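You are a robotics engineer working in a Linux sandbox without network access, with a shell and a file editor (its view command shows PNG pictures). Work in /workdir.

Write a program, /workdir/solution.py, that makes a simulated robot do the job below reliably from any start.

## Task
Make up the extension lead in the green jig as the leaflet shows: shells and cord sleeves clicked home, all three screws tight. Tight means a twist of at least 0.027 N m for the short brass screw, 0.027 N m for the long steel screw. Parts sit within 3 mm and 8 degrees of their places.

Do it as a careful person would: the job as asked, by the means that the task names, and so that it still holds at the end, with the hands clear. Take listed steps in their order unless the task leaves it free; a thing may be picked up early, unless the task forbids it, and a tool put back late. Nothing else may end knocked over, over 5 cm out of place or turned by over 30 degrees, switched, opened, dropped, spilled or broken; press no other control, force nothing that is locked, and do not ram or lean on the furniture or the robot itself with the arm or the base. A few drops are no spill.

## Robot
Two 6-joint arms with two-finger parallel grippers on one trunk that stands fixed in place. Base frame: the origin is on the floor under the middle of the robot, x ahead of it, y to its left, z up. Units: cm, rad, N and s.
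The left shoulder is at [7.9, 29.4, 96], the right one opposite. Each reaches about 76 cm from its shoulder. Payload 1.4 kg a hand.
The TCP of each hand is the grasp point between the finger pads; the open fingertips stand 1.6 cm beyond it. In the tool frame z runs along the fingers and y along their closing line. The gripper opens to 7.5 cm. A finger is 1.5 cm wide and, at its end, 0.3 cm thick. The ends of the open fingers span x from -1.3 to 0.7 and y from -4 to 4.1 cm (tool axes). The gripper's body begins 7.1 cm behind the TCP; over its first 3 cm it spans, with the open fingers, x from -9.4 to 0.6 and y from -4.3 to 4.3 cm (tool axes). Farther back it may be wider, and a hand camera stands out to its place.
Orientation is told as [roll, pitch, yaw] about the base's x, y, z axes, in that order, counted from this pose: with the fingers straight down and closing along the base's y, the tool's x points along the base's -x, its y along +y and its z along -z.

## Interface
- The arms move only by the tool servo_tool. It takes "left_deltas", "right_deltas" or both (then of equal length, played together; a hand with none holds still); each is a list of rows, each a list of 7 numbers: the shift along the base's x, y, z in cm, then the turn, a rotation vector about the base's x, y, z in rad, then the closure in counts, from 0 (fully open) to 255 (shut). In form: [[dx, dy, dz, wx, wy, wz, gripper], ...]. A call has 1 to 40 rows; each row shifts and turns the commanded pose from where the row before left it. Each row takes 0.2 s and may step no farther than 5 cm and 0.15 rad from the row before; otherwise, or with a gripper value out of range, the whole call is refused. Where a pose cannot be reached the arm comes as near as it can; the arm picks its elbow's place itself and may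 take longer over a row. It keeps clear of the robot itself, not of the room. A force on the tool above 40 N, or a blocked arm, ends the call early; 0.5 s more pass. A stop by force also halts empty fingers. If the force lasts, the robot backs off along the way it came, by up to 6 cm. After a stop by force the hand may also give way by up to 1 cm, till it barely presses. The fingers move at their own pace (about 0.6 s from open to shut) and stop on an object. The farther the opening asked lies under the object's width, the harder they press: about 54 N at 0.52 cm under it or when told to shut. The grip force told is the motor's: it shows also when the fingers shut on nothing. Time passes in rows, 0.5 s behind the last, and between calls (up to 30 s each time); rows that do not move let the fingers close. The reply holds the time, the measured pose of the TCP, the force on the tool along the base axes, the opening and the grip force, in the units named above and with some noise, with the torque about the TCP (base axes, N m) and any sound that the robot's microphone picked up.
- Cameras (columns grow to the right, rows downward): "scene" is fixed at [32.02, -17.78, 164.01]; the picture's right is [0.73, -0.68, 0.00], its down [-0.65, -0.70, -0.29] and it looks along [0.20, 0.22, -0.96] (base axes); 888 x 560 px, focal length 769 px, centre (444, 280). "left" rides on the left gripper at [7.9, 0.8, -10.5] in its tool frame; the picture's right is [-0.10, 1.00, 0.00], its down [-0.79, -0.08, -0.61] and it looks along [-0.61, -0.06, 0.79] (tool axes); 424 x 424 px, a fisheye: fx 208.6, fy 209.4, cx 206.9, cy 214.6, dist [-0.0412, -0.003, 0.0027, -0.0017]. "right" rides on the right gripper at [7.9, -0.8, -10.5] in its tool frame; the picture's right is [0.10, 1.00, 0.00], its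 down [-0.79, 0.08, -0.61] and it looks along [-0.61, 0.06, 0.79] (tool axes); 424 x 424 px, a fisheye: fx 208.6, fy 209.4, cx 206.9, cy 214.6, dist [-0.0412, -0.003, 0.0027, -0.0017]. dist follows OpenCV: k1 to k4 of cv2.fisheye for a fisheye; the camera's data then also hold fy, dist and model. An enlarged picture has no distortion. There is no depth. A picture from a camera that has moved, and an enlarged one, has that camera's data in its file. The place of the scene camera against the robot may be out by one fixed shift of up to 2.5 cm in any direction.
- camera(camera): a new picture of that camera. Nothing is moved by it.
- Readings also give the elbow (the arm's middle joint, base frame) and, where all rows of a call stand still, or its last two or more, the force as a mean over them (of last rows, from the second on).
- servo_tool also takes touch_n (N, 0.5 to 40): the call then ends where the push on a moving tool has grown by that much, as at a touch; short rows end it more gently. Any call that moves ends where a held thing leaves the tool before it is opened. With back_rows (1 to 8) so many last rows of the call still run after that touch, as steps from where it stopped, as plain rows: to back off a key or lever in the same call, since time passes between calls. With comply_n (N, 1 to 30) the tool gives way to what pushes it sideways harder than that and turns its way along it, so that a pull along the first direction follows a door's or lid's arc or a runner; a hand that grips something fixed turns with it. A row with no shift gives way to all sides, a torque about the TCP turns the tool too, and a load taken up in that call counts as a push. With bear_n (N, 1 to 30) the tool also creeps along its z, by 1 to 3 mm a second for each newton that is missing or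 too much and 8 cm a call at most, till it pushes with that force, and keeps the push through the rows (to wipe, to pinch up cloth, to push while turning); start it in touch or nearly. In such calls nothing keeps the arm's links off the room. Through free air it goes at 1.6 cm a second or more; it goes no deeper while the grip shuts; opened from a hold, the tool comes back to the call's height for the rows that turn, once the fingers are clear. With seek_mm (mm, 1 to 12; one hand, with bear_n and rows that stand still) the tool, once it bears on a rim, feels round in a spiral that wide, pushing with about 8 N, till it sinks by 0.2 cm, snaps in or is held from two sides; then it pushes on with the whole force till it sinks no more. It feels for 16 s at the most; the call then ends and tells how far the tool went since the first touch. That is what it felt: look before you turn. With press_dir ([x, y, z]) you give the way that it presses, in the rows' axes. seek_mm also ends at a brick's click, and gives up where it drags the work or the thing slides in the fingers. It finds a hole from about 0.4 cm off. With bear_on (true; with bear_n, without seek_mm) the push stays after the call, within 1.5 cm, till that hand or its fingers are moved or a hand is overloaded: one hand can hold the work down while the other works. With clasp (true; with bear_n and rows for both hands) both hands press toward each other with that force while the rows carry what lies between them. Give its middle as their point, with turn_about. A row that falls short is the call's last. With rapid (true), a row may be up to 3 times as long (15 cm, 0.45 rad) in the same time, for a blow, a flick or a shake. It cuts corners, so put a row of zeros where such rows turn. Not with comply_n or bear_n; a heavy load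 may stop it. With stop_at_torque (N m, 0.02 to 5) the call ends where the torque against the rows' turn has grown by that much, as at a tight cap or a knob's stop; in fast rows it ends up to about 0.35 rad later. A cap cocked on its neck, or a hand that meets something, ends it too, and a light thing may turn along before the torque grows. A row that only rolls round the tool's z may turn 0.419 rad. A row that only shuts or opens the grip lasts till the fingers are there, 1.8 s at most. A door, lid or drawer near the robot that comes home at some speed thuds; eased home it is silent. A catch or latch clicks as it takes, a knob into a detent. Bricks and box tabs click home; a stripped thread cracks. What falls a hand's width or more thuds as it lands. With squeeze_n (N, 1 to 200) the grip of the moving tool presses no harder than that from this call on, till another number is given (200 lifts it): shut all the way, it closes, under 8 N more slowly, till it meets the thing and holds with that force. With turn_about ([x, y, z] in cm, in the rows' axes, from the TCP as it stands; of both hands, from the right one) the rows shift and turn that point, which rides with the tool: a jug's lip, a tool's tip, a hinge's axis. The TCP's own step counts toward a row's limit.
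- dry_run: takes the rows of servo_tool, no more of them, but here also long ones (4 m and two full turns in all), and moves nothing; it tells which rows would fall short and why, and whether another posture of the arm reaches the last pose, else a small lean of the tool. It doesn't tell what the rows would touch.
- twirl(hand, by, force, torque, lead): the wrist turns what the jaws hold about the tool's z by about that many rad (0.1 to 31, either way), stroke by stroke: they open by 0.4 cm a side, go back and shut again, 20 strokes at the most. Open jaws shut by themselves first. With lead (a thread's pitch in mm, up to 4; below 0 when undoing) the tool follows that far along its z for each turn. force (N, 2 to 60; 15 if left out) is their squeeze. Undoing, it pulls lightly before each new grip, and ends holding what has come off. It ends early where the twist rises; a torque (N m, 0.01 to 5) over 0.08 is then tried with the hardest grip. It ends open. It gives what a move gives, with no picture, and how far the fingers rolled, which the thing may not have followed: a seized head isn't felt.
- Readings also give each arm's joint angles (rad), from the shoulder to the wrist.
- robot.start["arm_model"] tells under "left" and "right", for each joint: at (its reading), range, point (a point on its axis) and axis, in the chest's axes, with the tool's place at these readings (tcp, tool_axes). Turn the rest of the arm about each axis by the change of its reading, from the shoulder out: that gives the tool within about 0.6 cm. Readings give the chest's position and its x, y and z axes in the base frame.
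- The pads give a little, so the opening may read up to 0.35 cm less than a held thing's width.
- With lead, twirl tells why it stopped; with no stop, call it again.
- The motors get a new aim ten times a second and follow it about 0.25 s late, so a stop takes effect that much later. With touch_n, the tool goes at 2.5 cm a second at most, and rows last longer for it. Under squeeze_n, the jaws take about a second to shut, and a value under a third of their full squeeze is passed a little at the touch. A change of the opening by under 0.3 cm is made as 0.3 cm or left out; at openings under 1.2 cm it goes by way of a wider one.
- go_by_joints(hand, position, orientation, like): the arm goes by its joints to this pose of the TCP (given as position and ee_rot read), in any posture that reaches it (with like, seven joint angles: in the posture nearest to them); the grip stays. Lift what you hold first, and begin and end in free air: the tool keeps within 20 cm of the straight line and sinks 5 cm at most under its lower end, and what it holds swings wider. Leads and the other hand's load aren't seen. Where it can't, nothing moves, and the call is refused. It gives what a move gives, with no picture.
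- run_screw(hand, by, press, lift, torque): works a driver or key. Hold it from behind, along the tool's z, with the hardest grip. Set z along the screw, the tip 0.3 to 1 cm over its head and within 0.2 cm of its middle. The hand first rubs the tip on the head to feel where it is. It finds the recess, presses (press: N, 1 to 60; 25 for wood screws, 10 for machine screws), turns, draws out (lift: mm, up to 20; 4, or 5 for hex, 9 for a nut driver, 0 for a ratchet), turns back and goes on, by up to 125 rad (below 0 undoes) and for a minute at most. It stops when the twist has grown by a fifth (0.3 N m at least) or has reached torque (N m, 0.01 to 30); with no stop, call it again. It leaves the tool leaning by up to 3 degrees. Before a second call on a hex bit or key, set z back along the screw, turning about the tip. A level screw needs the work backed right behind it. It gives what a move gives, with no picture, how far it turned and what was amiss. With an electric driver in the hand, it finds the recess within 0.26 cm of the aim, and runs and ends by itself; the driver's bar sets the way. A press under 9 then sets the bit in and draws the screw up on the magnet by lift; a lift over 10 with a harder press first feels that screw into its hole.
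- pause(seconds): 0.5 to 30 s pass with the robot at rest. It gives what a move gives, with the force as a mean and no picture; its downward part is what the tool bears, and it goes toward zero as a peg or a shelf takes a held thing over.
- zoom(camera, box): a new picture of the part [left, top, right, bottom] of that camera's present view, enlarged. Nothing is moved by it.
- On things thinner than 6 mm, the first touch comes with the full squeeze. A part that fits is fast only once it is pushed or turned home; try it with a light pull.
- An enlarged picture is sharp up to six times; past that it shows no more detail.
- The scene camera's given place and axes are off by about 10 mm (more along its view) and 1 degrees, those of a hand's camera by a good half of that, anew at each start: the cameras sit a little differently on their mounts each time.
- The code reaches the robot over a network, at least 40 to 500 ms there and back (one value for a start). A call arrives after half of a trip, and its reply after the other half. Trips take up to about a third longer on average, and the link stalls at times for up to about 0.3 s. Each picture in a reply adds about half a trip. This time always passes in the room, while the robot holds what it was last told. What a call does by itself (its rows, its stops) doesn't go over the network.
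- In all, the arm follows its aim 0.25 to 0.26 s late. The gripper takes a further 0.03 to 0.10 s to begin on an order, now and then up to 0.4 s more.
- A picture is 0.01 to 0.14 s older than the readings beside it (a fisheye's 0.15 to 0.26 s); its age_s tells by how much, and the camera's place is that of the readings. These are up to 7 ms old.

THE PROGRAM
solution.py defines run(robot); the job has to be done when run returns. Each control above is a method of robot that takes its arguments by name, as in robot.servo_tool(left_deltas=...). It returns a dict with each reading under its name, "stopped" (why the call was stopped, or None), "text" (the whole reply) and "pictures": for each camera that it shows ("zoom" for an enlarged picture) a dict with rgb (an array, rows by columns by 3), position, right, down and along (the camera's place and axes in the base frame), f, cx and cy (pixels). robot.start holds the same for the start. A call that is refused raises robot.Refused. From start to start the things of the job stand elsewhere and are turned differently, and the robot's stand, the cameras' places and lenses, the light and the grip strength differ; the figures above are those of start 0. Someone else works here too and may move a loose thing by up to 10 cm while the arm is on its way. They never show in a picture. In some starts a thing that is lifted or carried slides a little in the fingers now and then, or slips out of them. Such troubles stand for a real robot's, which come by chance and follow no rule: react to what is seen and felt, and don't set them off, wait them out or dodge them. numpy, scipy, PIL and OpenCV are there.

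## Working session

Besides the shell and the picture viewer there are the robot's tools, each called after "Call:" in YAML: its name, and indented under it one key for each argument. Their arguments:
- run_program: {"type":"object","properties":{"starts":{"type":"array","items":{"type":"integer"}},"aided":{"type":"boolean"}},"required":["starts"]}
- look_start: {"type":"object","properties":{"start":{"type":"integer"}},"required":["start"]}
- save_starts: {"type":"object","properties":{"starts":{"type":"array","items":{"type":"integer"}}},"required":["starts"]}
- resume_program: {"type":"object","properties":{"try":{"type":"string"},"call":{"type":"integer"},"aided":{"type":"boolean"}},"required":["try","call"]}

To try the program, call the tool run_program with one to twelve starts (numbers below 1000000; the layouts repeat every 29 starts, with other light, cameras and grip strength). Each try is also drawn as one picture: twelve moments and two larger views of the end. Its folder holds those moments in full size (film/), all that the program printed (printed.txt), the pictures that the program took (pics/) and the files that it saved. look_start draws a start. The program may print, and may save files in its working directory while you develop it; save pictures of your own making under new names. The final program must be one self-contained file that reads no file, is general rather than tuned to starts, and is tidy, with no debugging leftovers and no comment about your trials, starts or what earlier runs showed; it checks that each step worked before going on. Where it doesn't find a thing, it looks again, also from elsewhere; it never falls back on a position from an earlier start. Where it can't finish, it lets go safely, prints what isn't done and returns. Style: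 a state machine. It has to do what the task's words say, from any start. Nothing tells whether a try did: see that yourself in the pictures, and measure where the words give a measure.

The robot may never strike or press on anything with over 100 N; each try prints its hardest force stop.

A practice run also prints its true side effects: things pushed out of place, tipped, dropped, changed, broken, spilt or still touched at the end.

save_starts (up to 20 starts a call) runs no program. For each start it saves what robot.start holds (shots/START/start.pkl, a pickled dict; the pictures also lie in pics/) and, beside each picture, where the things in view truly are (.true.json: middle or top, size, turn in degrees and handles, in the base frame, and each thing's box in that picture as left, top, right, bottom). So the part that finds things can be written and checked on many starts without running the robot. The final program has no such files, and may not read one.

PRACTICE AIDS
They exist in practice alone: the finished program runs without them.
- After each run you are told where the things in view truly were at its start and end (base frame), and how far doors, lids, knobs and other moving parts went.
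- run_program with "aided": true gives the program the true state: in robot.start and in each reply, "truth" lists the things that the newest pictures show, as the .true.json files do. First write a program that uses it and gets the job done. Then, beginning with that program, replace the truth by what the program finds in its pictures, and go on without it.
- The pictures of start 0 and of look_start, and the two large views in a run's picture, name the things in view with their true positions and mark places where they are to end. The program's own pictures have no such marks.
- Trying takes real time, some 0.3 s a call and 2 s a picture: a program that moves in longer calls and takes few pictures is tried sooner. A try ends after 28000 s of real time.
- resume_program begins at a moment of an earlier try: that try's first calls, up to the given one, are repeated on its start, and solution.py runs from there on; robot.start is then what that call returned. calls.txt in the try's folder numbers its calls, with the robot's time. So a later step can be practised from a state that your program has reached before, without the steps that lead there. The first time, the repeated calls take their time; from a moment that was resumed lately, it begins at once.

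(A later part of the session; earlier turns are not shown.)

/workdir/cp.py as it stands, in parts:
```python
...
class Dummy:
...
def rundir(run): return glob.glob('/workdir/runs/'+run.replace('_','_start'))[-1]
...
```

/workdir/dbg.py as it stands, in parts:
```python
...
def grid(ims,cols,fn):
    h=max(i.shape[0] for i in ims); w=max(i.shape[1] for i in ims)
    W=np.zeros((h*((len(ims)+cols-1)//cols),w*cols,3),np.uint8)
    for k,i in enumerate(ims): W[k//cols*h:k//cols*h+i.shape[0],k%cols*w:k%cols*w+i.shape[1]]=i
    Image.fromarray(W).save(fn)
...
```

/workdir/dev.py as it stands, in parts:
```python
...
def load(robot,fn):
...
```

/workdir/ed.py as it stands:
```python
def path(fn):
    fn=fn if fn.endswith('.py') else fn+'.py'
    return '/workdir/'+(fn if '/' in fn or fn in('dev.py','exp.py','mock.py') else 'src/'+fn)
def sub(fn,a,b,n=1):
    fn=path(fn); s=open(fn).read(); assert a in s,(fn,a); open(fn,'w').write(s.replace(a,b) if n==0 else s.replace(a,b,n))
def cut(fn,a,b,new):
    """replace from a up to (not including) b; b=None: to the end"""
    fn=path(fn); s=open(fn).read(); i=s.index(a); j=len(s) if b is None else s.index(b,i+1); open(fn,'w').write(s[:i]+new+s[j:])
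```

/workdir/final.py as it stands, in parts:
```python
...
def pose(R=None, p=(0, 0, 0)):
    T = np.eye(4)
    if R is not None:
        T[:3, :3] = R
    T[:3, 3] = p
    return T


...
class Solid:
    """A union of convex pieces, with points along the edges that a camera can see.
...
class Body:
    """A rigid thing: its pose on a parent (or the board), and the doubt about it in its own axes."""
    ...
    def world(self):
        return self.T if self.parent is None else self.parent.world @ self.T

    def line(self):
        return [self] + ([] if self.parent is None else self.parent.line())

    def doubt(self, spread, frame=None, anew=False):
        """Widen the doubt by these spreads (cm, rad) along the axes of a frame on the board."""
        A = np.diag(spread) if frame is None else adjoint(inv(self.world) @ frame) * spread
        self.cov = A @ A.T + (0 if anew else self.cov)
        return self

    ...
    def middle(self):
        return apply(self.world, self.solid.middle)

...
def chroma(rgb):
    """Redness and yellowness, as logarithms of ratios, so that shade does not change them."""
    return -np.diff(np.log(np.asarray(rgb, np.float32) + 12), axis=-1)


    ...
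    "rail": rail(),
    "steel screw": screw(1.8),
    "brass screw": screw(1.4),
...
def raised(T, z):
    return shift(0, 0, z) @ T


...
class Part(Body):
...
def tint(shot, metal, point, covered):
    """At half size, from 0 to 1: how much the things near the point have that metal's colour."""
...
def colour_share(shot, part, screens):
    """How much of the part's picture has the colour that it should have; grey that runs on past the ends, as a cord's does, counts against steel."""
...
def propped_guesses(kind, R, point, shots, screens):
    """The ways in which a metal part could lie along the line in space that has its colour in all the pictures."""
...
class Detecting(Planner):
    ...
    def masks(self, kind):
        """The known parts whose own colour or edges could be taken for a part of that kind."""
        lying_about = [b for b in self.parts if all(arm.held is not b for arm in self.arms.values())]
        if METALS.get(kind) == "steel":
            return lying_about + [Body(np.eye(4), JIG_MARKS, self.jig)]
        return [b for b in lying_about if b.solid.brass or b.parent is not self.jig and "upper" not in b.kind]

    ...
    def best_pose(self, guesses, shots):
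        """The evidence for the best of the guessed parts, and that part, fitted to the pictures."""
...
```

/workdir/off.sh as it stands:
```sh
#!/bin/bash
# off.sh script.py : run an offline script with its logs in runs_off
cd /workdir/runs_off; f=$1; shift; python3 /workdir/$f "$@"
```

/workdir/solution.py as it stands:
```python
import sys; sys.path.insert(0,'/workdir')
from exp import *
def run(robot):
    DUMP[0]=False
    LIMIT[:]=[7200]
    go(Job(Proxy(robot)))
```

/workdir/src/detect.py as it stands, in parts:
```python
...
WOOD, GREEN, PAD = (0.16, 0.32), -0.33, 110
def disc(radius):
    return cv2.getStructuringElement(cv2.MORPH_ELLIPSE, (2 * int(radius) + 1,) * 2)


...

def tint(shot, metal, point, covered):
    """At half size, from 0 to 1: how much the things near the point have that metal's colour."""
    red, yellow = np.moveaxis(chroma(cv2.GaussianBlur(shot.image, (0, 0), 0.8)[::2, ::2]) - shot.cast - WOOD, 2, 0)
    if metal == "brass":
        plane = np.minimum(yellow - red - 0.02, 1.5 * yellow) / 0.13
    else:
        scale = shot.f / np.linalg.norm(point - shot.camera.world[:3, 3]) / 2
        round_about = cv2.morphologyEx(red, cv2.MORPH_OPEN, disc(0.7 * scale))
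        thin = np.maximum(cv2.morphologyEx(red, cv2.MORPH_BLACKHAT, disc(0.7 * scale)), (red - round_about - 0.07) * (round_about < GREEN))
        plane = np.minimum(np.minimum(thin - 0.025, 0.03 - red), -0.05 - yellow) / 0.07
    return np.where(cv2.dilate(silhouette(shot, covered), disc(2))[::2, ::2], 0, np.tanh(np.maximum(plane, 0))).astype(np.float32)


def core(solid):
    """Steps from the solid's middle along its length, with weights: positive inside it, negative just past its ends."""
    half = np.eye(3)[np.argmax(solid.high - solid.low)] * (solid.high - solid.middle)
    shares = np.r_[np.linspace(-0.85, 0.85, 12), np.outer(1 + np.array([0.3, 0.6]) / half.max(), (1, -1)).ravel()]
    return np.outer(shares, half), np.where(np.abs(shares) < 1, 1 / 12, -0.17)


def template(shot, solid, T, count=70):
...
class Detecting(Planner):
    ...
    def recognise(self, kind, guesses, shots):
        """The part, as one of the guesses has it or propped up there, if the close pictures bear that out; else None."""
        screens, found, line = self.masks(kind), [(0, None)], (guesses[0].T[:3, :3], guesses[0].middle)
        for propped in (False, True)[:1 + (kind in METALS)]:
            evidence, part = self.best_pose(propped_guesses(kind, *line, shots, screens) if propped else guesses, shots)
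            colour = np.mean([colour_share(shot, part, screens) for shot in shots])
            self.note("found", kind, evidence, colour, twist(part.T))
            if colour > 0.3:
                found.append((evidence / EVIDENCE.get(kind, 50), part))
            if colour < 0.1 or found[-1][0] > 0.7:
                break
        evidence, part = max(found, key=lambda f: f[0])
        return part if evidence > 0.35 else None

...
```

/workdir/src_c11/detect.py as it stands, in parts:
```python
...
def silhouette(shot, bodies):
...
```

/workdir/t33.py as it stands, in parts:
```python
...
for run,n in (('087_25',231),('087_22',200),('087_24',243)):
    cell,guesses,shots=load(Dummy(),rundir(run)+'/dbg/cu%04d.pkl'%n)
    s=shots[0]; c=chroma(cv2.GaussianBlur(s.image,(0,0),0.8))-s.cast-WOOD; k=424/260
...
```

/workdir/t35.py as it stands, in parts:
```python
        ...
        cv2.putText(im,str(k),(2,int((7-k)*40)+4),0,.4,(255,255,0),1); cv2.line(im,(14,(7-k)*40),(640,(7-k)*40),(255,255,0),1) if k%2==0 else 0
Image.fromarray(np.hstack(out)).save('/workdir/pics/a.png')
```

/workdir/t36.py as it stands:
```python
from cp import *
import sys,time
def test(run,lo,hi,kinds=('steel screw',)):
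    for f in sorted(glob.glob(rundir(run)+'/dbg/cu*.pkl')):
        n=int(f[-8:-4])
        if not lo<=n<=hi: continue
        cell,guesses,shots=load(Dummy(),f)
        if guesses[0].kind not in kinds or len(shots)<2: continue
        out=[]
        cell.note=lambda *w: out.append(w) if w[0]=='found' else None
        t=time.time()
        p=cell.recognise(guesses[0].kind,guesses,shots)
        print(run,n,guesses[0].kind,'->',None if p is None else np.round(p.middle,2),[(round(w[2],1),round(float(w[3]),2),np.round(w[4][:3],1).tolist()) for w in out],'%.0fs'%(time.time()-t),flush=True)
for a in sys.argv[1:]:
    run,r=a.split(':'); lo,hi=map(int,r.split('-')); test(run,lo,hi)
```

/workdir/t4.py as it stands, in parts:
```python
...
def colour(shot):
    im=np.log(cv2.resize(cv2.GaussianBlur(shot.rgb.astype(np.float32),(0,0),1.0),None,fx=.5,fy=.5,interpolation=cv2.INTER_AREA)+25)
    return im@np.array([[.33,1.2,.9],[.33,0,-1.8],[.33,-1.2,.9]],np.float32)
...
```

```bash
cd /workdir; cat mock.py; diff -r src_c16 src | grep -v pycache; sed -n '/\[347/,/\[378/p' runs_off/log.txt | cut -c1-200 | head -30
```

```text
"""a perfect kinematic stand-in for the robot, to catch slips in the code before a real try"""
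from exp import *
class Mock:
    Refused=ValueError
    def __init__(s,start,cell=None):
        s.start=start; s.cell=cell; s.t=0
        s.T={k:(cell.arms[k].command if cell else read_pose(k,start)) for k in SIDES}; s.w={k:7.5 for k in SIDES}
    def reply(s):
        r=dict(time_s=s.t,stopped=None,text='')
        for k,T in s.T.items():
            a=Rotation.from_matrix(T[:3,:3]@DOWN.T).as_euler('xyz')
            r.update({k+'_position':T[:3,3].copy(),k+'_ee_rot':a,k+'_grip_width':s.w[k],k+'_grip_force':20.*(s.w[k]<1),k+'_ft_force':np.zeros(3),k+'_torque':np.zeros(3)})
        return r
    def servo_tool(s,left_deltas=(),right_deltas=(),**o):
        for k,rows in (('left',left_deltas),('right',right_deltas)):
            assert len(rows)<=40
            for r in rows:
                assert np.linalg.norm(r[:3])<=5 and np.linalg.norm(r[3:6])<=.15 and 0<=r[6]<=255,r
                s.T[k]=pose(rot(r[3:6])@s.T[k][:3,:3],s.T[k][:3,3]+r[:3]); s.w[k]=7.5*(1-r[6]/255); s.t+=.2
            if rows and s.w[k]==0: s.w[k]=s.width(k)
        s.t+=1; return s.reply()
    def width(s,k):
        arm=s.cell.arms[k]
        if arm.held is not None: return arm.shut_width
        T=arm.pose_at(inverse(k,s.T[k]))
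        for w in np.arange(arm.width,0,-.03):
            if gap(arm.solids(T,w)[:2],s.cell.parts+[s.cell.jig],.1)<-.03: return w
        return 0.
    def zoom(s,camera,box):
        C=s.T[camera]@s.cell.arms[camera].told_mount if camera!='scene' else np.eye(4)
        return dict(text='',pictures=dict(zoom=dict(rgb=np.zeros((424,424,3),np.uint8),f=600,cx=212,cy=212,position=C[:3,3],right=C[:3,0],down=C[:3,1],along=C[:3,2])))
class Good:
    u=np.zeros(1); views=[]
    def share(s,*a): return .7
    def lengths(s,*a): return 700,1000
    def evidence(s,*a): return 30
    def keep(s): return s
    def undo(s): pass
def mock(run,name):
    import dev,exp
    run=glob.glob('/workdir/runs/*'+run+'*')[-1]; os.chdir('/workdir/runs_off'); m=Mock.__new__(Mock); m.start=pickle.load(open('/workdir/shots/0/start.pkl','rb'))
    cell=load(m,run+'/cp_%s.pkl'%name); cell.__class__=TOP; m.__init__(m.start,cell); Cell.fit=lambda s,*a,**k:Good(); exp.resume=lambda *a:cell; exp.snap=lambda *a,**k:0
    return cell
if __name__=='__main__':
    import re; src=open('/workdir/solution.py').read(); run,name=re.search(r"resume\(robot,'(\w+)','(\w+)'\)",src).groups()
    mock(run,name); g={}; exec(src,g); g['run'](None); print(open('log.txt').read()[-int(sys.argv[1]):] if len(sys.argv)>1 else 'ok')
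diff -r src_c16/cell.py src/cell.py
12a13
> JIG_MARKS = Solid([], plain=jig_pieces()[1:] + [box(-5.8, -2.95, 2.85, 3.7, 1.35, 1.42), box(-1.65, 1.65, -5.9, -5.15, 1.35, 1.42)])
diff -r src_c16/detect.py src/detect.py
7c7
< WOOD, PAD = (0.16, 0.32), 110
---
> WOOD, GREEN, PAD = (0.16, 0.32), -0.33, 110
38c38,39
<         thin = cv2.morphologyEx(red, cv2.MORPH_BLACKHAT, disc(0.7 * scale))
---
>         round_about = cv2.morphologyEx(red, cv2.MORPH_OPEN, disc(0.7 * scale))
>         thin = np.maximum(cv2.morphologyEx(red, cv2.MORPH_BLACKHAT, disc(0.7 * scale)), (red - round_about - 0.07) * (round_about < GREEN))
96c97
<     """How much of the part's picture has the colour that it should have."""
---
>     """How much of the part's picture has the colour that it should have; grey that runs on past the ends, as a cord's does, counts against steel."""
101c102,104
<         return tint(shot, METALS[part.kind], part.middle, screens)[inside].mean()
---
>         plane, (steps, weights) = tint(shot, METALS[part.kind], part.middle, screens), core(part.solid)
>         beyond = shot.sample(shot.project(apply(part.world, part.solid.middle + steps[weights < 0]))[None] / 2, plane).mean()
>         return plane[inside].mean() - beyond * (METALS[part.kind] == "steel")
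151c154,156
<         return [b for b in lying_about if b.solid.brass or METALS.get(kind) == "steel" or b.parent is not self.jig and "upper" not in b.kind]
---
>         if METALS.get(kind) == "steel":
>             return lying_about + [Body(np.eye(4), JIG_MARKS, self.jig)]
>         return [b for b in lying_about if b.solid.brass or b.parent is not self.jig and "upper" not in b.kind]
diff -r src_c16/driving.py src/driving.py
7a8
> SETTLING = 0.3  # the six-sided handle turns about this far between the fingers as it takes up the twist
42,43c43,44
<         """Take the screwdriver with the left hand, by two flats of its six-sided handle if it can be."""
<         hold = self.driver_hold(driver.world, [Grip(S @ FETCHING_GRIP.T, FETCHING_GRIP.width, 2.0 * (k % 6 > 0)) for k, S in enumerate(spins(36))])
---
>         """Take the screwdriver with the left hand, by the collar of its handle."""
>         hold = self.driver_hold(driver.world, [Grip(S @ FETCHING_GRIP.T, FETCHING_GRIP.width, 2.0 * (k > 8)) for k, S in enumerate(spins(144))])
48c49
<     def pass_driver(self, giver):
---
>     def pass_driver(self, giver, turns=(0, 0.2, -0.2)):
51c52
<         for turn in (0, 0.2, -0.2):
---
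>         for turn in turns:
61c62
<         hold = self.driver_hold(home, [Grip(S @ held.T, held.width, 3 * np.linalg.norm(twist(S))) for S in spins(36)])
---
>         hold = self.driver_hold(home, [Grip(S @ held.T, held.width, 3 * np.linalg.norm(twist(S @ pose(rz(SETTLING))))) for S in spins(144)])
diff -r src_c16/grips.py src/grips.py
39a40
>     by_shank = [grip for grip in pinches([(0, 0, -shank)], (0.145, 0.145, 0.4), "y", "-x", 0.26) if -0.5 < grip.T[2, 2] < 0.3]
41c42
<             *pinches([(0, 0, -shank)], (0.145, 0.145, 0.4), "y", "-x", 0.26), *pinches(head, half, "y", "-x", 0.46, 0.5)]
---
>             *by_shank, *pinches(head, half, "y", "-x", 0.46, 0.5)]
diff -r src_c16/handling.py src/handling.py
16c16
< def fits(width, grip):
---
> def fits(width, part, grip):
18c18,19
<     return max(grip.width - 0.4, 0.35 * grip.width) < width < grip.width + 0.2 or grip.rough and width > 0.09
---
>     widest = grip.width + (0.03 if part.kind.endswith("screw") else 0.2)
>     return max(grip.width - 0.4, 0.35 * grip.width) < width < widest or grip.rough and width > 0.09
148c149
<         if not fits(arm.width, grip):
---
>         if not fits(arm.width, part, grip):
163c164
<         """Press down with a point of the hand, harder and harder; tells whether something has clicked home and stayed."""
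---
>         """Press down with a point of the hand, harder and harder, till something clicks home."""
174d174
<         return arm.clicks > heard
187a188
>         threading = part.kind.endswith("screw") and onto is not self.board
199c200
<         for _ in range(tries):
---
>         for attempt in range(tries):
204,205c205,207
<             arm.settle(aim(mouth + 0.1), point(), within=(0.05, 0.05, 0.15))
<             arm.set_on(aim(drop + (0 if fiddly else 0.1)), point())
---
>             aside = shift(*rz(2.4 * attempt)[0] * 0.07 * (attempt > 1))
>             arm.settle(aside @ aim(mouth + 0.1), point(), within=(0.05, 0.05, 0.15))
>             arm.set_on(aside @ aim(drop + (0 if fiddly else 0.1)), point())
211c213
<             if part.proud(onto.world @ seat) < (mouth - 0.12 if fiddly else drop + min(0.75, mouth)):
---
>             if part.proud(onto.world @ seat) < (mouth - 0.12 if fiddly else drop + (0.4 if threading else min(0.75, mouth))):
280c282,283
<         clicked = self.bear_down(arm, point)
---
>         heard = arm.clicks
>         self.bear_down(arm, point)
282c285
<         if clicked:
---
>         if arm.clicks > heard:
diff -r src_c16/job.py src/job.py
253c253
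<             self.pass_driver(self.holder)
---
>             self.pass_driver(self.holder, (0.2, 0, -0.2))
diff -r src_c16/passing.py src/passing.py
125c125
<         if not fits(taker.width, take):
---
>         if not fits(taker.width, part, take):
diff -r src_c16/plan.py src/plan.py
38,39c38,39
<     def stages(self, part, R):
<         """Poses, each with a cost, in which the part could lie, resting like that, free and level on the board or the jig."""
---
>     def stages(self, part, R, count=5):
>         """Poses, each with a cost, in which the part could lie, resting like that, free and level on the board or (but for screws) the jig."""
45c45
<         spots = spots[(np.abs(spots[:, 2]) < 0.1) | (np.abs(spots[:, 2] - JIG_CLEAR) < 0.1)]
---
>         spots = spots[(np.abs(spots[:, 2]) < 0.1) | (np.abs(spots[:, 2] - JIG_CLEAR) < 0.1 * ("screw" not in part.kind))]
57c57
<                 if room[k] and len(taken) < 5 and all(np.linalg.norm(spots[k] - spot) > 6 for spot in taken):
---
>                 if room[k] and len(taken) < count and all(np.linalg.norm(spots[k] - spot) > 14 / np.sqrt(count) for spot in taken):
200a201,208
>     def relaying(self, giver, give):
>         """The cost and the Meeting for passing the part to a grip with which the other hand can lay it down upright."""
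>         def judge(grip):
>             meeting = self.cell.meeting(self.part, giver, give, grip, 0.27)
>             return meeting and (PASS_COST + grip.cost + meeting.cost + self.laying(self.cell.other(giver), grip)[0], meeting)
> 
>         return cheapest([(grip.cost, grip) for grip in GRIPS[self.part.kind] if grip.T[2, 2] < -0.8], judge, patience=2)
> 
216,220c224,231
<         found = []
<         for cost, P in self.cell.stages(self.part, rests(self.part.kind)[k]):
<             options = [(grip.cost + reach(arm, P, grip), (arm, grip)) for arm, grip in self.pairs if grip.cost < 1.2]
<             options = [(own + self.bound(*pair), (own, pair)) for own, pair in options if own < np.inf]
<             found.append((cost, cheapest(options, lambda item: (item[0] + self.onward(*item[1]), item))[0], P))
---
>         for count, dearest in ((5, 1.2), (16, np.inf))[:1 + (k == 0)]:
>             found = []
>             for cost, P in self.cell.stages(self.part, rests(self.part.kind)[k], count):
>                 options = [(grip.cost + reach(arm, P, grip), (arm, grip)) for arm, grip in self.pairs if grip.cost < dearest]
>                 options = [(own + self.bound(*pair), (own, pair)) for own, pair in options if own < np.inf]
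>                 found.append((cost, cheapest(options, lambda item: (item[0] + self.onward(*item[1]), item))[0], P))
>             if any(ahead < np.inf for _, ahead, _ in found):
>                 break
241a253
>             holds = []
244,247c256,261
<                 holds = filter(None, (self.cell.hold(arm, self.part, P, grip, PICK_DROPS) for bound, grip in options if bound < np.inf))
<                 for hold in islice(holds, 3):
<                     own = hold.cost + hold.grip.cost
<                     cost, best = min((cost, best), (own + self.laying(arm, hold.grip, cost - own)[0], hold), key=lambda o: o[0])
---
>                 holds += islice(filter(None, (self.cell.hold(arm, self.part, P, grip, PICK_DROPS) for bound, grip in options if bound < np.inf)), 3)
>             for hold in holds:
>                 own = hold.cost + hold.grip.cost
>                 cost, best = min((cost, best), (own + self.laying(hold.arm, hold.grip, cost - own)[0], hold), key=lambda o: o[0])
>             for hold in holds * (best is None):
>                 cost, best = min((cost, best), (hold.cost + hold.grip.cost + self.relaying(hold.arm, hold.grip)[0], hold), key=lambda o: o[0])
260a275,276
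>             if all(step[1] == np.inf for step in steps):
>                 steps.append(("PASS", *self.relaying(arm, grip)))
[347 224s] seat prong [0. 0. 0. 0. 0. 0.]
[347 224s] == CHECK prong real 60 cpu 62
[347 224s] check prong [0. 0. 0. 0. 0. 0.] 0.0
[347 224s] == NEXT prong real 60 cpu 62
[347 224s] == PICK prong real 60 cpu 62
[347 224s] route prong 4.793
[347 224s] PICK left tilt=[-2. -2.] x=[-0.8 -0.5] open=1.50 cost=0.00 gT=[-0.3   1.46  0.15] w=0.40 drop=0.00 [-21.82 -12.42  -0.75  85.62  24.04  27.68]
[349 229s] spotter inf
[358 240s] shut [ 0.005  0.01   0.182 -0.    -0.    -0.   ] 0.72 0.4 20.0
[360 244s] trouble the fingers missed the prong
[360 244s] == RECOVER prong real 70 cpu 72
[360 244s] == PICK prong real 70 cpu 72
[360 244s] route prong 4.934
[360 244s] PICK left tilt=[10. -2.] x=[-0.8 -0.5] open=1.50 cost=0.05 gT=[-0.22  1.52  0.15] w=0.40 drop=0.00 [-21.82 -12.42  -0.75  85.62  24.04  27.68]
[363 253s] spotter 1.61
[376 271s] shut [-0.024  0.007  0.173 -0.     0.001  0.   ] 0.66 0.4 20.0
[378 275s] trouble the fingers missed the prong
```

```bash
cd /workdir; ls runs/087_start20/cp_* runs/087_start21/cp_* runs/087_start23/cp_* | sed 's/.*start//' | tr '\n' ' '; grep -E "== (NEXT|STOW|FETCH|TIGHTEN)" runs/087_start21/log.txt | tail -12
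```

```text
20/cp_1021.pkl 20/cp_11.pkl 20/cp_123.pkl 20/cp_147.pkl 20/cp_160.pkl 20/cp_208.pkl 20/cp_22.pkl 20/cp_237.pkl 20/cp_255.pkl 20/cp_289.pkl 20/cp_30.pkl 20/cp_312.pkl 20/cp_338.pkl 20/cp_368.pkl 20/cp_390.pkl 20/cp_411.pkl 20/cp_437.pkl 20/cp_462.pkl 20/cp_529.pkl 20/cp_53.pkl 20/cp_583.pkl 20/cp_624.pkl 20/cp_663.pkl 20/cp_702.pkl 20/cp_747.pkl 20/cp_805.pkl 20/cp_856.pkl 20/cp_908.pkl 20/cp_962.pkl 20/cp_99.pkl 21/cp_1017.pkl 21/cp_102.pkl 21/cp_1037.pkl 21/cp_1063.pkl 21/cp_1082.pkl 21/cp_11.pkl 21/cp_1114.pkl 21/cp_1134.pkl 21/cp_1164.pkl 21/cp_1167.pkl 21/cp_1185.pkl 21/cp_1202.pkl 21/cp_1239.pkl 21/cp_126.pkl 21/cp_1272.pkl 21/cp_1306.pkl 21/cp_1340.pkl 21/cp_1343.pkl 21/cp_1360.pkl 21/cp_1378.pkl 21/cp_1407.pkl 21/cp_1441.pkl 21/cp_1468.pkl 21/cp_1494.pkl 21/cp_150.pkl 21/cp_1527.pkl 21/cp_1579.pkl 21/cp_162.pkl 21/cp_2129.pkl 21/cp_22.pkl 21/cp_224.pkl 21/cp_2461.pkl 21/cp_254.pkl 21/cp_271.pkl 21/cp_30.pkl 21/cp_304.pkl 21/cp_3159.pkl 21/cp_327.pkl 21/cp_3491.pkl 21/cp_3499.pkl 21/cp_350.pkl 21/cp_3536.pkl 21/cp_3544.pkl 21/cp_3551.pkl 21/cp_3558.pkl 21/cp_3565.pkl 21/cp_3572.pkl 21/cp_3579.pkl 21/cp_3586.pkl 21/cp_3593.pkl 21/cp_3600.pkl 21/cp_379.pkl 21/cp_402.pkl 21/cp_423.pkl 21/cp_429.pkl 21/cp_456.pkl 21/cp_482.pkl 21/cp_515.pkl 21/cp_53.pkl 21/cp_541.pkl 21/cp_645.pkl 21/cp_659.pkl 21/cp_686.pkl 21/cp_706.pkl 21/cp_738.pkl 21/cp_755.pkl 21/cp_785.pkl 21/cp_799.pkl 21/cp_823.pkl 21/cp_842.pkl 21/cp_870.pkl 21/cp_887.pkl 21/cp_911.pkl 21/cp_938.pkl 21/cp_962.pkl 21/cp_994.pkl 23/cp_100.pkl 23/cp_1013.pkl 23/cp_1033.pkl 23/cp_1054.pkl 23/cp_1081.pkl 23/cp_11.pkl 23/cp_1108.pkl 23/cp_1203.pkl 23/cp_1226.pkl 23/cp_124.pkl 23/cp_1278.pkl 23/cp_1299.pkl 23/cp_1326.pkl 23/cp_1358.pkl 23/cp_1399.pkl 23/cp_1430.pkl 23/cp_1459.pkl 23/cp_149.pkl 23/cp_1491.pkl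 23/cp_1534.pkl 23/cp_1561.pkl 23/cp_1596.pkl 23/cp_162.pkl 23/cp_1634.pkl 23/cp_1677.pkl 23/cp_186.pkl 23/cp_1897.pkl 23/cp_205.pkl 23/cp_22.pkl 23/cp_223.pkl 23/cp_2273.pkl 23/cp_248.pkl 23/cp_267.pkl 23/cp_2681.pkl 23/cp_2742.pkl 23/cp_286.pkl 23/cp_30.pkl 23/cp_304.pkl 23/cp_334.pkl 23/cp_359.pkl 23/cp_380.pkl 23/cp_406.pkl 23/cp_437.pkl 23/cp_466.pkl 23/cp_485.pkl 23/cp_539.pkl 23/cp_54.pkl 23/cp_584.pkl 23/cp_597.pkl 23/cp_625.pkl 23/cp_643.pkl 23/cp_673.pkl 23/cp_691.pkl 23/cp_721.pkl 23/cp_739.pkl 23/cp_769.pkl 23/cp_788.pkl 23/cp_814.pkl 23/cp_827.pkl 23/cp_845.pkl 23/cp_866.pkl 23/cp_936.pkl 23/cp_948.pkl 23/cp_966.pkl 23/cp_993.pkl [3159 6592s] == NEXT  real 6242 cpu 922
[3159 6592s] == STOW  real 6242 cpu 922
[3499 7093s] == STOW  real 6535 cpu 952
[3544 7183s] == STOW  real 6587 cpu 963
[3551 7204s] == STOW  real 6600 cpu 966
[3558 7225s] == STOW  real 6613 cpu 969
[3565 7246s] == STOW  real 6627 cpu 973
[3572 7269s] == STOW  real 6643 cpu 977
[3579 7291s] == STOW  real 6657 cpu 981
[3586 7312s] == STOW  real 6669 cpu 984
[3593 7333s] == STOW  real 6682 cpu 987
[3600 7354s] == STOW  real 6696 cpu 990
```

```bash
cd /workdir/runs_off; timeout 100 python3 ../t6.py 087_start21 3159 'LIMIT[:]=[60,"FIND"]' 2>&1 | tail -12; tail -5 log.txt | cut -c1-200;  timeout 150 python3 ../t6.py 087_start20 529 'LIMIT[:]=[70,"FIND","rail"]' 2>&1 | tail -22
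```

```text
[3402 382s] trouble the jig does not slide
[3402 382s] == RECOVER real 10 cpu 12
[3403 385s] == RESTORE real 10 cpu 12
[3426 418s] trouble the jig does not slide
[3426 418s] == RECOVER real 11 cpu 13
[3427 420s] == RESTORE real 11 cpu 13
[3450 454s] trouble the jig does not slide
[3450 454s] == RECOVER real 11 cpu 14
[3451 456s] == RESTORE real 11 cpu 14
[3474 489s] trouble the jig does not slide
[3474 489s] == FINISH real 12 cpu 14

[3451 456s] == RESTORE  real 11 cpu 14
[3453 460s] spotter 0.953
[3463 470s] shut [-0.006 -0.003 -0.008  0.     0.    -0.   ] 4.5 4.6 0.0
[3474 489s] trouble the jig does not slide
[3474 489s] == FINISH  real 12 cpu 14
[529 0s] route prong 4.824
[549 37s] step LAY 3.809 True
[549 37s] == LAY prong real 13 cpu 15
[565 64s] route prong 1.807
[587 111s] step SEAT 0.825 True
```

```bash
cd /workdir; cat > t37.py <<'E'
from cp import *
import sys
ims=[]
for run,n in [a.split(':') for a in sys.argv[1:]]:
    cell,guesses,shots=load(Dummy(),rundir(run)+'/dbg/cu%04d.pkl'%int(n))
    for s in shots[:3]:
        pl=tint(s,'steel',guesses[0].middle,cell.masks('steel screw'))
        ims.append(cv2.resize(s.rgb,(260,260),interpolation=cv2.INTER_AREA)); ims.append(cv2.resize(np.repeat((pl*255).astype(np.uint8)[...,None],3,2),(260,260)))
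grid(ims,6,'/workdir/pics/a.png')
E
grep -E "closeups" runs/087_start24/log.txt | sed -n '12,22p'; grep -E "closeups|trouble" runs/087_start26/log.txt | tail -12;  ./off.sh t37.py 087_24:243
```

```text
[894 1964s] closeups #184
[1450 2913s] closeups #243
[1467 2946s] closeups #249
[1479 2971s] closeups #254
[1664 3363s] closeups #285
[1676 3387s] closeups #290
[1688 3415s] closeups #296
[1700 3444s] closeups #301
[1737 3538s] closeups #309
[1753 3572s] closeups #316
[1765 3601s] closeups #322
[1845 3654s] closeups #338
[2839 5374s] trouble the screwdriver's holder is out of reach
[2847 5396s] trouble the screwdriver's holder is out of reach
[2854 5417s] trouble the screwdriver's holder is out of reach
[2861 5436s] trouble the screwdriver's holder is out of reach
[2868 5456s] trouble the screwdriver's holder is out of reach
[2875 5474s] trouble the screwdriver's holder is out of reach
[2882 5493s] trouble the screwdriver's holder is out of reach
[2889 5511s] trouble the screwdriver's holder is out of reach
[2896 5530s] trouble the screwdriver's holder is out of reach
[2903 5549s] trouble the screwdriver's holder is out of reach
[2910 5567s] trouble the screwdriver's holder is out of reach
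```

View /workdir/pics/a.png

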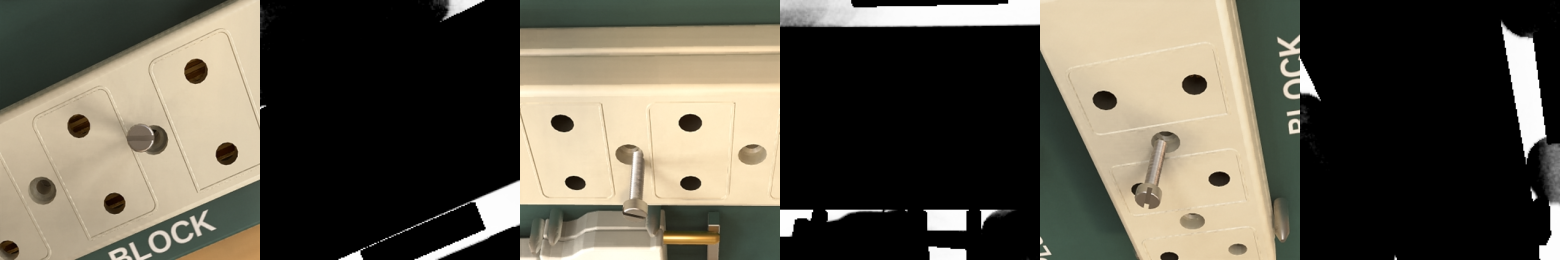

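```bash
cd /workdir; grep -n "^class Body" -A42 src/fit.py | head -70; grep -n "hands" src/*.py | head -20; sed -n 183,232p src/handling.py
```

```text
148:class Body:
149-    """A rigid thing: its pose on a parent (or the board), and the doubt about it in its own axes."""
150-
151-    def __init__(self, T, solid=None, parent=None):
152-        self.T, self.solid, self.parent = T, solid, parent
153-        self.cov = np.zeros((6, 6))
154-
155-    @property
156-    def world(self):
157-        return self.T if self.parent is None else self.parent.world @ self.T
158-
159-    def line(self):
160-        return [self] + ([] if self.parent is None else self.parent.line())
161-
162-    def doubt(self, spread, frame=None, anew=False):
163-        """Widen the doubt by these spreads (cm, rad) along the axes of a frame on the board."""
164-        A = np.diag(spread) if frame is None else adjoint(inv(self.world) @ frame) * spread
165-        self.cov = A @ A.T + (0 if anew else self.cov)
166-        return self
167-
168-    @property
169-    def middle(self):
170-        return apply(self.world, self.solid.middle)
171-
172-    def attach(self, parent):
173-        self.T = self.world if parent is None else inv(parent.world) @ self.world
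174-        self.parent = parent
175-
176-
177-class Shot:
178-    """An undistorted picture, taken by a camera body (x right, y down, z ahead) in which grey has the cast's chroma."""
179-
180-    def __init__(self, picture, camera, cast):
181-        self.rgb, self.camera, self.cast = picture["rgb"], camera, cast
182-        self.f, self.c = picture["f"], np.array([picture["cx"], picture["cy"]]) - 0.5
183-        self.size = np.array(self.rgb.shape[1::-1])
184-        self.image = cv2.GaussianBlur(self.rgb.astype(np.float32), (0, 0), 0.7)
185-
186-    def project(self, points):
187-        p = apply(inv(self.camera.world), points)
188-        return self.f * p[..., :2] / np.maximum(p[..., 2:], 1e-3) + self.c
189-
190-    def rays(self, pixels):
src/cell.py:164:        """Place the hands and the free bodies by the (arm, picture) pairs; with search, the first of those may be far off."""
src/cell.py:166:        hands = [arm.hand for arm in self.arms.values()] + [shot.camera for _, shot in shots] + [self.jig] * (self.jig not in free)
src/cell.py:171:        fit = Fit(views(), list(free) + hands)
src/cell.py:176:            Fit(views(free[:1]), list(free[1:]) + hands).search()
src/detect.py:162:            covered = self.masks(kind) + shot.hands
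src/detect.py:195:            return [(shot, [part], self.obstacles(self.room, self.jig_slab) + shot.hands) for shot in shots]
src/handling.py:96:        """Look from one or both hands at a part that should be about where it is known to be, and place it better."""
src/handling.py:123:        """The hands that watch the part at P while this hand is at T."""
src/handling.py:128:        """Shut the fingers on a part; tells the hands that watch it, and by what motion the hand missed its grip."""
src/job.py:265:        """Get the hands clear, see what has become of the part in work, and go on from there."""
src/job.py:296:        """Let go of what is held, take the hands away, and tell what is not done."""
src/passing.py:20:    def rendezvous(self, part, hands, wide=None):
src/passing.py:21:        """The cost and the pose of the part in the air before the robot, for two hands at given poses on it."""
src/passing.py:22:        across = unit(hands["right"][:3, 2] - hands["left"][:3, 2])
src/passing.py:25:        middle = (hands["left"][:3, 3] + hands["right"][:3, 3]) / 2
src/passing.py:31:            for side, T in hands.items():
src/passing.py:42:            poses = [(self.arms[side], drawn_back(P @ T, back)) for side, T in hands.items() for back in (0, STANDOFF)]
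src/passing.py:119:            between_hands = (apply(giver.T, (0, 0, 1)) + apply(taker.T, (0, 0, 1))) / 2
src/passing.py:120:            self.sight([taker, giver], part, 2.6 + back / 2 + 0.3 * part.solid.radius, point=between_hands, search=back == STANDOFF)
src/search.py:36:        """A picture that keeps its place when the hand moves on, with what of the hands could stand in its way."""
    def put(self, hold, onto, seat, mouth, push=0, tries=4):
        """Lower the held part onto its seat on another body, and push it so hard; it begins to enter at the mouth's height."""
        arm = hold.arm
        part, drop = arm.held, hold.drop
        fiddly = part.kind in ("prong", "rail") and onto is not self.board
        threading = part.kind.endswith("screw") and onto is not self.board

        def aim(height):
            return raised(onto.world @ seat, height) @ inv(part.T)

        def point():
            return apply(part.T, np.r_[part.solid.middle[:2], part.solid.low[2]])

        self.go(arm, aim(mouth + 1.2))
        eyes = self.eyes(arm, part, raised(onto.world @ seat, mouth), aim(mouth))
        arm.settle(aim(mouth + 0.7), point(), within=(0.25, 0.25, 0.25), angle=0.03)
        self.sight(eyes, part, also=[onto])
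        for attempt in range(tries):
            if slack(arm.joints_for(aim(drop))) < 0 or gap(arm.solids(aim(drop + 0.3)), self.obstacles(), 0.1) < 0:
                raise Stuck("the %s has shifted between the fingers" % part.kind)
            arm.settle(aim(mouth + 0.2), point(), within=(0.06, 0.06, 0.1))
            self.sight(eyes, part, also=[onto])
            aside = shift(*rz(2.4 * attempt)[0] * 0.07 * (attempt > 1))
            arm.settle(aside @ aim(mouth + 0.1), point(), within=(0.05, 0.05, 0.15))
            arm.set_on(aside @ aim(drop + (0 if fiddly else 0.1)), point())
            self.note("put", arm.miss(aim(drop), point()), arm.force)
            part.doubt((0.02, 0.01, 0.02, 0.01, 0.1 if fiddly else 0.04, 0.01), arm.T @ shift(0, 0, 1.4))
            if fiddly:
                self.sight(eyes, part, also=[onto])
                self.note("proud", part.proud(onto.world @ seat), twist(inv(onto.world @ seat) @ part.world))
            if part.proud(onto.world @ seat) < (mouth - 0.12 if fiddly else drop + (0.4 if threading else min(0.75, mouth))):
                break
            arm.rise(0.6, point())
            self.jog_jig()
        else:
            raise Stuck("the %s does not go in" % part.kind)
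        if push:
            arm.grip(0, 200)
            self.bear_down(arm, apply(part.T, NECK), push)
        self.let_go(arm, hold.opening, onto)
        self.jog_jig()
        part.T = seat
        self.sight(eyes, part, also=[onto])
        self.note("seat", part.kind, twist(inv(seat) @ part.T))

    def withdraw(self, arm):
        """Draw a hand back from the other hand, or up from whatever it is near."""
        other = self.other(arm)
        solids = arm.solids(arm.T, loaded=True)
        if arm.held is None and gap(solids, other.bodies + [other.held] * (other.held is not None), 1.5) < 1.5:
```

```bash
cd /workdir; cat > e5.py <<'E'
from ed import sub
sub('detect.py','''def tint(shot, metal, point, covered):
    """At half size, from 0 to 1: how much the things near the point have that metal's colour."""
    red, yellow = np.moveaxis(chroma(cv2.GaussianBlur(shot.image, (0, 0), 0.8)[::2, ::2]) - shot.cast - WOOD, 2, 0)
    if metal == "brass":
        plane = np.minimum(yellow - red - 0.02, 1.5 * yellow) / 0.13
    else:
        scale = shot.f / np.linalg.norm(point - shot.camera.world[:3, 3]) / 2
        round_about = cv2.morphologyEx(red, cv2.MORPH_OPEN, disc(0.7 * scale))
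        thin = np.maximum(cv2.morphologyEx(red, cv2.MORPH_BLACKHAT, disc(0.7 * scale)), (red - round_about - 0.07) * (round_about < GREEN))
        plane = np.minimum(np.minimum(thin - 0.025, 0.03 - red), -0.05 - yellow) / 0.07
    return np.where(cv2.dilate(silhouette(shot, covered), disc(2))[::2, ::2], 0, np.tanh(np.maximum(plane, 0))).astype(np.float32)
''','''def tint(shot, metal, point, covered):
    """At half size, from 0 to 1: how much the things near the point have that metal's colour. On the closed block, steel is what is dark."""
    def free_of(bodies):
        return cv2.dilate(silhouette(shot, bodies), disc(2))[::2, ::2] == 0

    image = cv2.GaussianBlur(shot.image, (0, 0), 0.8)[::2, ::2]
    red, yellow = np.moveaxis(chroma(image) - shot.cast - WOOD, 2, 0)
    if metal == "brass":
        plane = np.minimum(yellow - red - 0.02, 1.5 * yellow) / 0.13 * free_of(covered)
    else:
        brush = disc(0.35 * shot.f / np.linalg.norm(point - shot.camera.world[:3, 3]))
        round_about = cv2.morphologyEx(red, cv2.MORPH_OPEN, brush)
        thin = np.maximum(cv2.morphologyEx(red, cv2.MORPH_BLACKHAT, brush), (red - round_about - 0.07) * (round_about < GREEN))
        plane = np.minimum(np.minimum(thin - 0.025, 0.03 - red), -0.05 - yellow) / 0.07 * free_of(covered)
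        for lid in (b for b in covered if b.solid is SOLIDS["cream upper shell"] and b.parent is not None):
            shade = 1 - image[..., 0] / (cv2.morphologyEx(image[..., 0], cv2.MORPH_CLOSE, brush) + 1)
            bare = ~free_of([Body(lid.world, LID_TOP)]) & free_of([b for b in covered if lid.parent not in b.line() or b.parent is lid])
            plane = np.where(bare, (shade - 0.1) / 0.15, plane)
    return np.tanh(np.maximum(plane, 0)).astype(np.float32)
''')
sub('detect.py','WOOD, GREEN, PAD = (0.16, 0.32), -0.33, 110\n','WOOD, GREEN, PAD = (0.16, 0.32), -0.33, 110\nLID_TOP = Solid([], plain=[box(-4.5, 4.5, -1.55, 1.55, 1.1, 1.13)])\n')
E
python3 e5.py; ./off.sh t37.py 087_24:243 087_24:301; ./off.sh t36.py 087_24:243-243 087_24:301-322 087_24:56-61 087_22:200-200| sed 's/np.float64//g'
```

```text
087_24 243 steel screw -> None [((3.1), -0.01, [2.7, -5.1, 3.9])] 1s
087_24 301 steel screw -> None [((9.9), 0.04, [1.2, -0.7, 2.1])] 2s
087_24 309 steel screw -> None [((-2.7), -0.08, [0.9, -0.7, 2.1])] 1s
087_24 316 steel screw -> None [((3.6), -0.09, [0.9, 1.4, 1.6])] 2s
087_24 322 steel screw -> None [((-3.6), -0.09, [-1.2, 0.2, 1.8])] 2s
087_24 56 steel screw -> [-26.54  -3.48   0.19] [((16.9), 0.64, [-25.9, -4.1, 0.3])] 2s
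087_24 61 steel screw -> [-34.26   5.04  -0.79] [((17.3), 0.67, [-34.8, 4.3, -0.7])] 2s
087_22 200 steel screw -> [-3.11 -2.14  1.63] [((-2.8), 0.56, [-3.5, -2.8, 2.2]), ((12.0), 0.77, [-3.8, -2.8, 1.7])] 3s
```

View /workdir/pics/a.png

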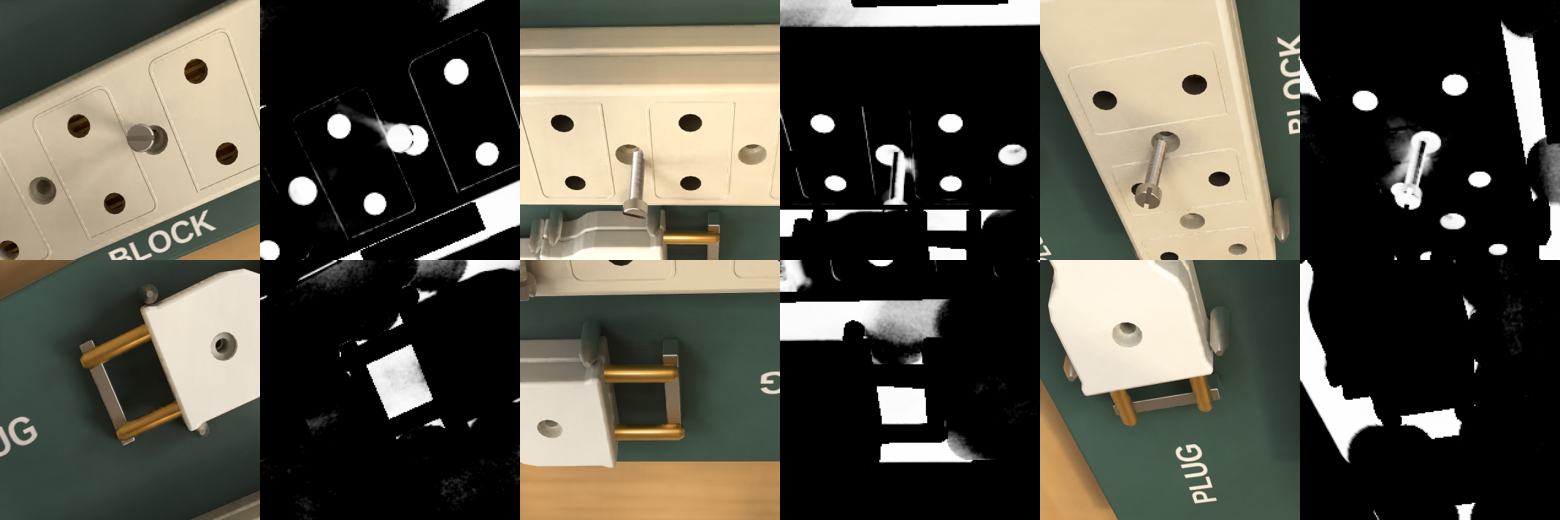

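```bash
cd /workdir; cat > e6.py <<'E'
from ed import sub
sub('detect.py','''cv2.morphologyEx(red, cv2.MORPH_BLACKHAT, brush), (red''','''cv2.morphologyEx(red, cv2.MORPH_BLACKHAT, brush) * (red > GREEN), (red''')
sub('detect.py','''            if colour < 0.1 or found[-1][0] > 0.7:''','''            if found[-1][0] > 0.7:''')
E
python3 e6.py; ./off.sh t36.py 087_24:243-243 087_24:301-322 087_24:56-61 087_22:57-63 087_22:200-200 087_25:63-87 087_25:231-231| sed 's/np.float64//g'; grep -n "seat steel" runs/087_start24/log.txt | head -3
```

```text
087_24 243 steel screw -> None [((3.1), -0.01, [2.7, -5.1, 3.9]), ((2.4), 0.38, [2.8, -5.0, 4.8])] 4s
087_24 301 steel screw -> None [((9.9), 0.12, [1.2, -0.7, 2.1]), ((-11.8), 0.21, [2.4, -0.1, 3.1])] 4s
087_24 309 steel screw -> None [((-2.7), -0.01, [0.9, -0.7, 2.1]), ((-6.7), 0.13, [1.6, 1.3, 1.9])] 4s
087_24 316 steel screw -> None [((3.6), 0.0, [0.9, 1.4, 1.6]), ((-6.2), 0.02, [2.3, 1.4, 1.9])] 4s
087_24 322 steel screw -> None [((-3.6), 0.0, [-1.2, 0.2, 1.8]), ((-10.2), 0.0, [-3.2, 0.6, 3.4])] 5s
087_24 56 steel screw -> [-26.54  -3.48   0.19] [((16.9), 0.64, [-25.9, -4.1, 0.3])] 1s
087_24 61 steel screw -> [-34.26   5.04  -0.79] [((17.3), 0.67, [-34.8, 4.3, -0.7])] 1s
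087_22 57 steel screw -> [-32.74   0.3   -0.43] [((-3.9), 0.56, [-33.6, 0.3, -0.5]), ((14.4), 0.83, [-33.5, 0.3, -0.9])] 3s
087_22 63 steel screw -> [-27.89   2.68   0.22] [((9.4), 0.58, [-28.1, 1.8, 0.3]), ((9.9), 0.68, [-28.1, 1.8, 0.3])] 3s
087_22 200 steel screw -> [-3.11 -2.14  1.66] [((-2.8), 0.56, [-3.5, -2.8, 2.2]), ((13.3), 0.83, [-3.8, -2.7, 1.7])] 3s
087_25 63 steel screw -> [-30.85   2.31   0.17] [((8.6), 0.51, [-30.1, 1.8, 0.3]), ((6.9), 0.45, [-30.1, 1.8, 0.2])] 3s
087_25 69 steel screw -> None [((1.0), 0.06, [-1.0, -5.5, 1.2]), ((0.0), 0.03, [2.0, -5.9, 0.5])] 3s
087_25 75 steel screw -> None [((-6.3), 0.0, [-5.7, 3.0, 1.9]), ((-0.1), 0.0, [-6.5, 3.7, 0.6])] 4s
087_25 81 steel screw -> None [((-2.4), 0.0, [0.4, -5.7, 1.7]), ((0.1), 0.03, [-1.3, -5.9, 1.0])] 4s
087_25 87 steel screw -> None [((2.7), 0.05, [-7.4, 4.4, 1.1]), ((-5.4), -0.07, [-7.2, 6.1, 0.8])] 4s
087_25 231 steel screw -> [-5.47  1.31  1.67] [((-2.5), 0.66, [-4.4, 1.6, 1.6]), ((10.9), 0.71, [-4.6, 1.4, 1.7])] 3s
590:[1438 2890s] seat steel screw [-0.305  0.418 -0.024 -0.043 -0.007 -0.   ]
636:[1527 3079s] seat steel screw [ 0.068 -0.031  0.05   0.013  0.012 -0.001]
669:[1646 3327s] seat steel screw [-0.019 -0.182  0.125 -0.012  0.001  0.   ]
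```

```bash
cd /workdir; cat > t38.py <<'E'
from cp import *
cell,guesses,shots=load(Dummy(),rundir('087_24')+'/dbg/cu0243.pkl')
kind='steel screw'; screens=cell.masks(kind); ims=[]
print([g.middle.round(2) for g in guesses])
for up in (0,1.0):
    g=propped_guesses(kind,guesses[0].T[:3,:3],guesses[0].middle+up*UP,shots,screens)
    print([(p.T[:3,3].round(2),p.T[:3,2].round(2)) for p in g])
    e,p=cell.best_pose(g,shots); print(e,p.T[:3,3].round(2),p.T[:3,2].round(2),[colour_share(s,p,screens) for s in shots])
    for s in shots:
        im=s.rgb.copy(); cv2.drawContours(im,cv2.findContours(silhouette(s,[p]),cv2.RETR_EXTERNAL,cv2.CHAIN_APPROX_NONE)[0],-1,(255,0,0),1); ims.append(im[80:400,50:370])
grid(ims,3,'/workdir/pics/a.png')
E
./off.sh t38.py
```

```text
[array([ 2.49, -5.26,  2.8 ]), array([ 2.97, -5.32,  2.82])]
[(array([ 3.2 , -5.56,  3.14]), array([ 0.39, -0.4 , -0.83])), (array([ 2.5 , -4.85,  4.63]), array([-0.39,  0.4 ,  0.83]))]
2.363620013867021 [ 2.81 -5.01  4.81] [0.03 0.29 0.96] [np.float32(-0.0006161928), np.float32(0.48120198), np.float32(0.6600925)]
[(array([ 3.19, -5.58,  3.2 ]), array([ 0.39, -0.41, -0.83])), (array([ 2.5 , -4.84,  4.68]), array([-0.39,  0.41,  0.83]))]
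5.824899740965878 [ 2.81 -5.01  4.82] [0.04 0.28 0.96] [np.float32(0.0033801198), np.float32(0.4948491), np.float32(0.6600306)]
```

View /workdir/pics/a.png

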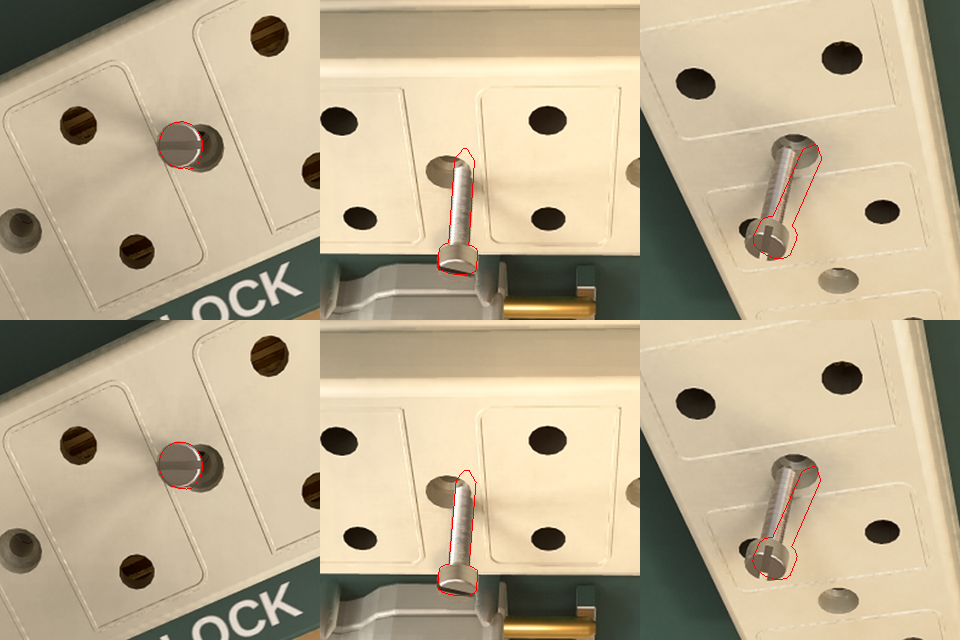

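```bash
cd /workdir; cat > t38.py <<'E'
from cp import *
cell,guesses,shots=load(Dummy(),rundir('087_24')+'/dbg/cu0243.pkl')
kind='steel screw'; screens=cell.masks(kind); ims=[]
for up in (1.16,1.0):
    g=[Part(kind,raised(guesses[1].T,up))]
    g[0].doubt((0.2, 0.2, 0.1, 0.08, 0.08, 0.1), pose(None, g[0].middle))
    e,p=cell.best_pose(g,shots); print(e,p.T[:3,3].round(2),p.T[:3,2].round(2),[colour_share(s,p,screens) for s in shots])
    for s in shots:
        im=s.rgb.copy(); cv2.drawContours(im,cv2.findContours(silhouette(s,[p]),cv2.RETR_EXTERNAL,cv2.CHAIN_APPROX_NONE)[0],-1,(255,0,0),1); ims.append(im[80:400,50:370])
grid(ims,3,'/workdir/pics/a.png')
E
./off.sh t38.py
```

```text
20.619552012889148 [ 2.8  -4.99  4.96] [0.01 0.13 0.99] [np.float32(-0.020398915), np.float32(0.41745722), np.float32(0.41885525)]
19.638045494421466 [ 2.8  -4.99  4.92] [0.01 0.13 0.99] [np.float32(-0.02016151), np.float32(0.4395364), np.float32(0.43925133)]
```

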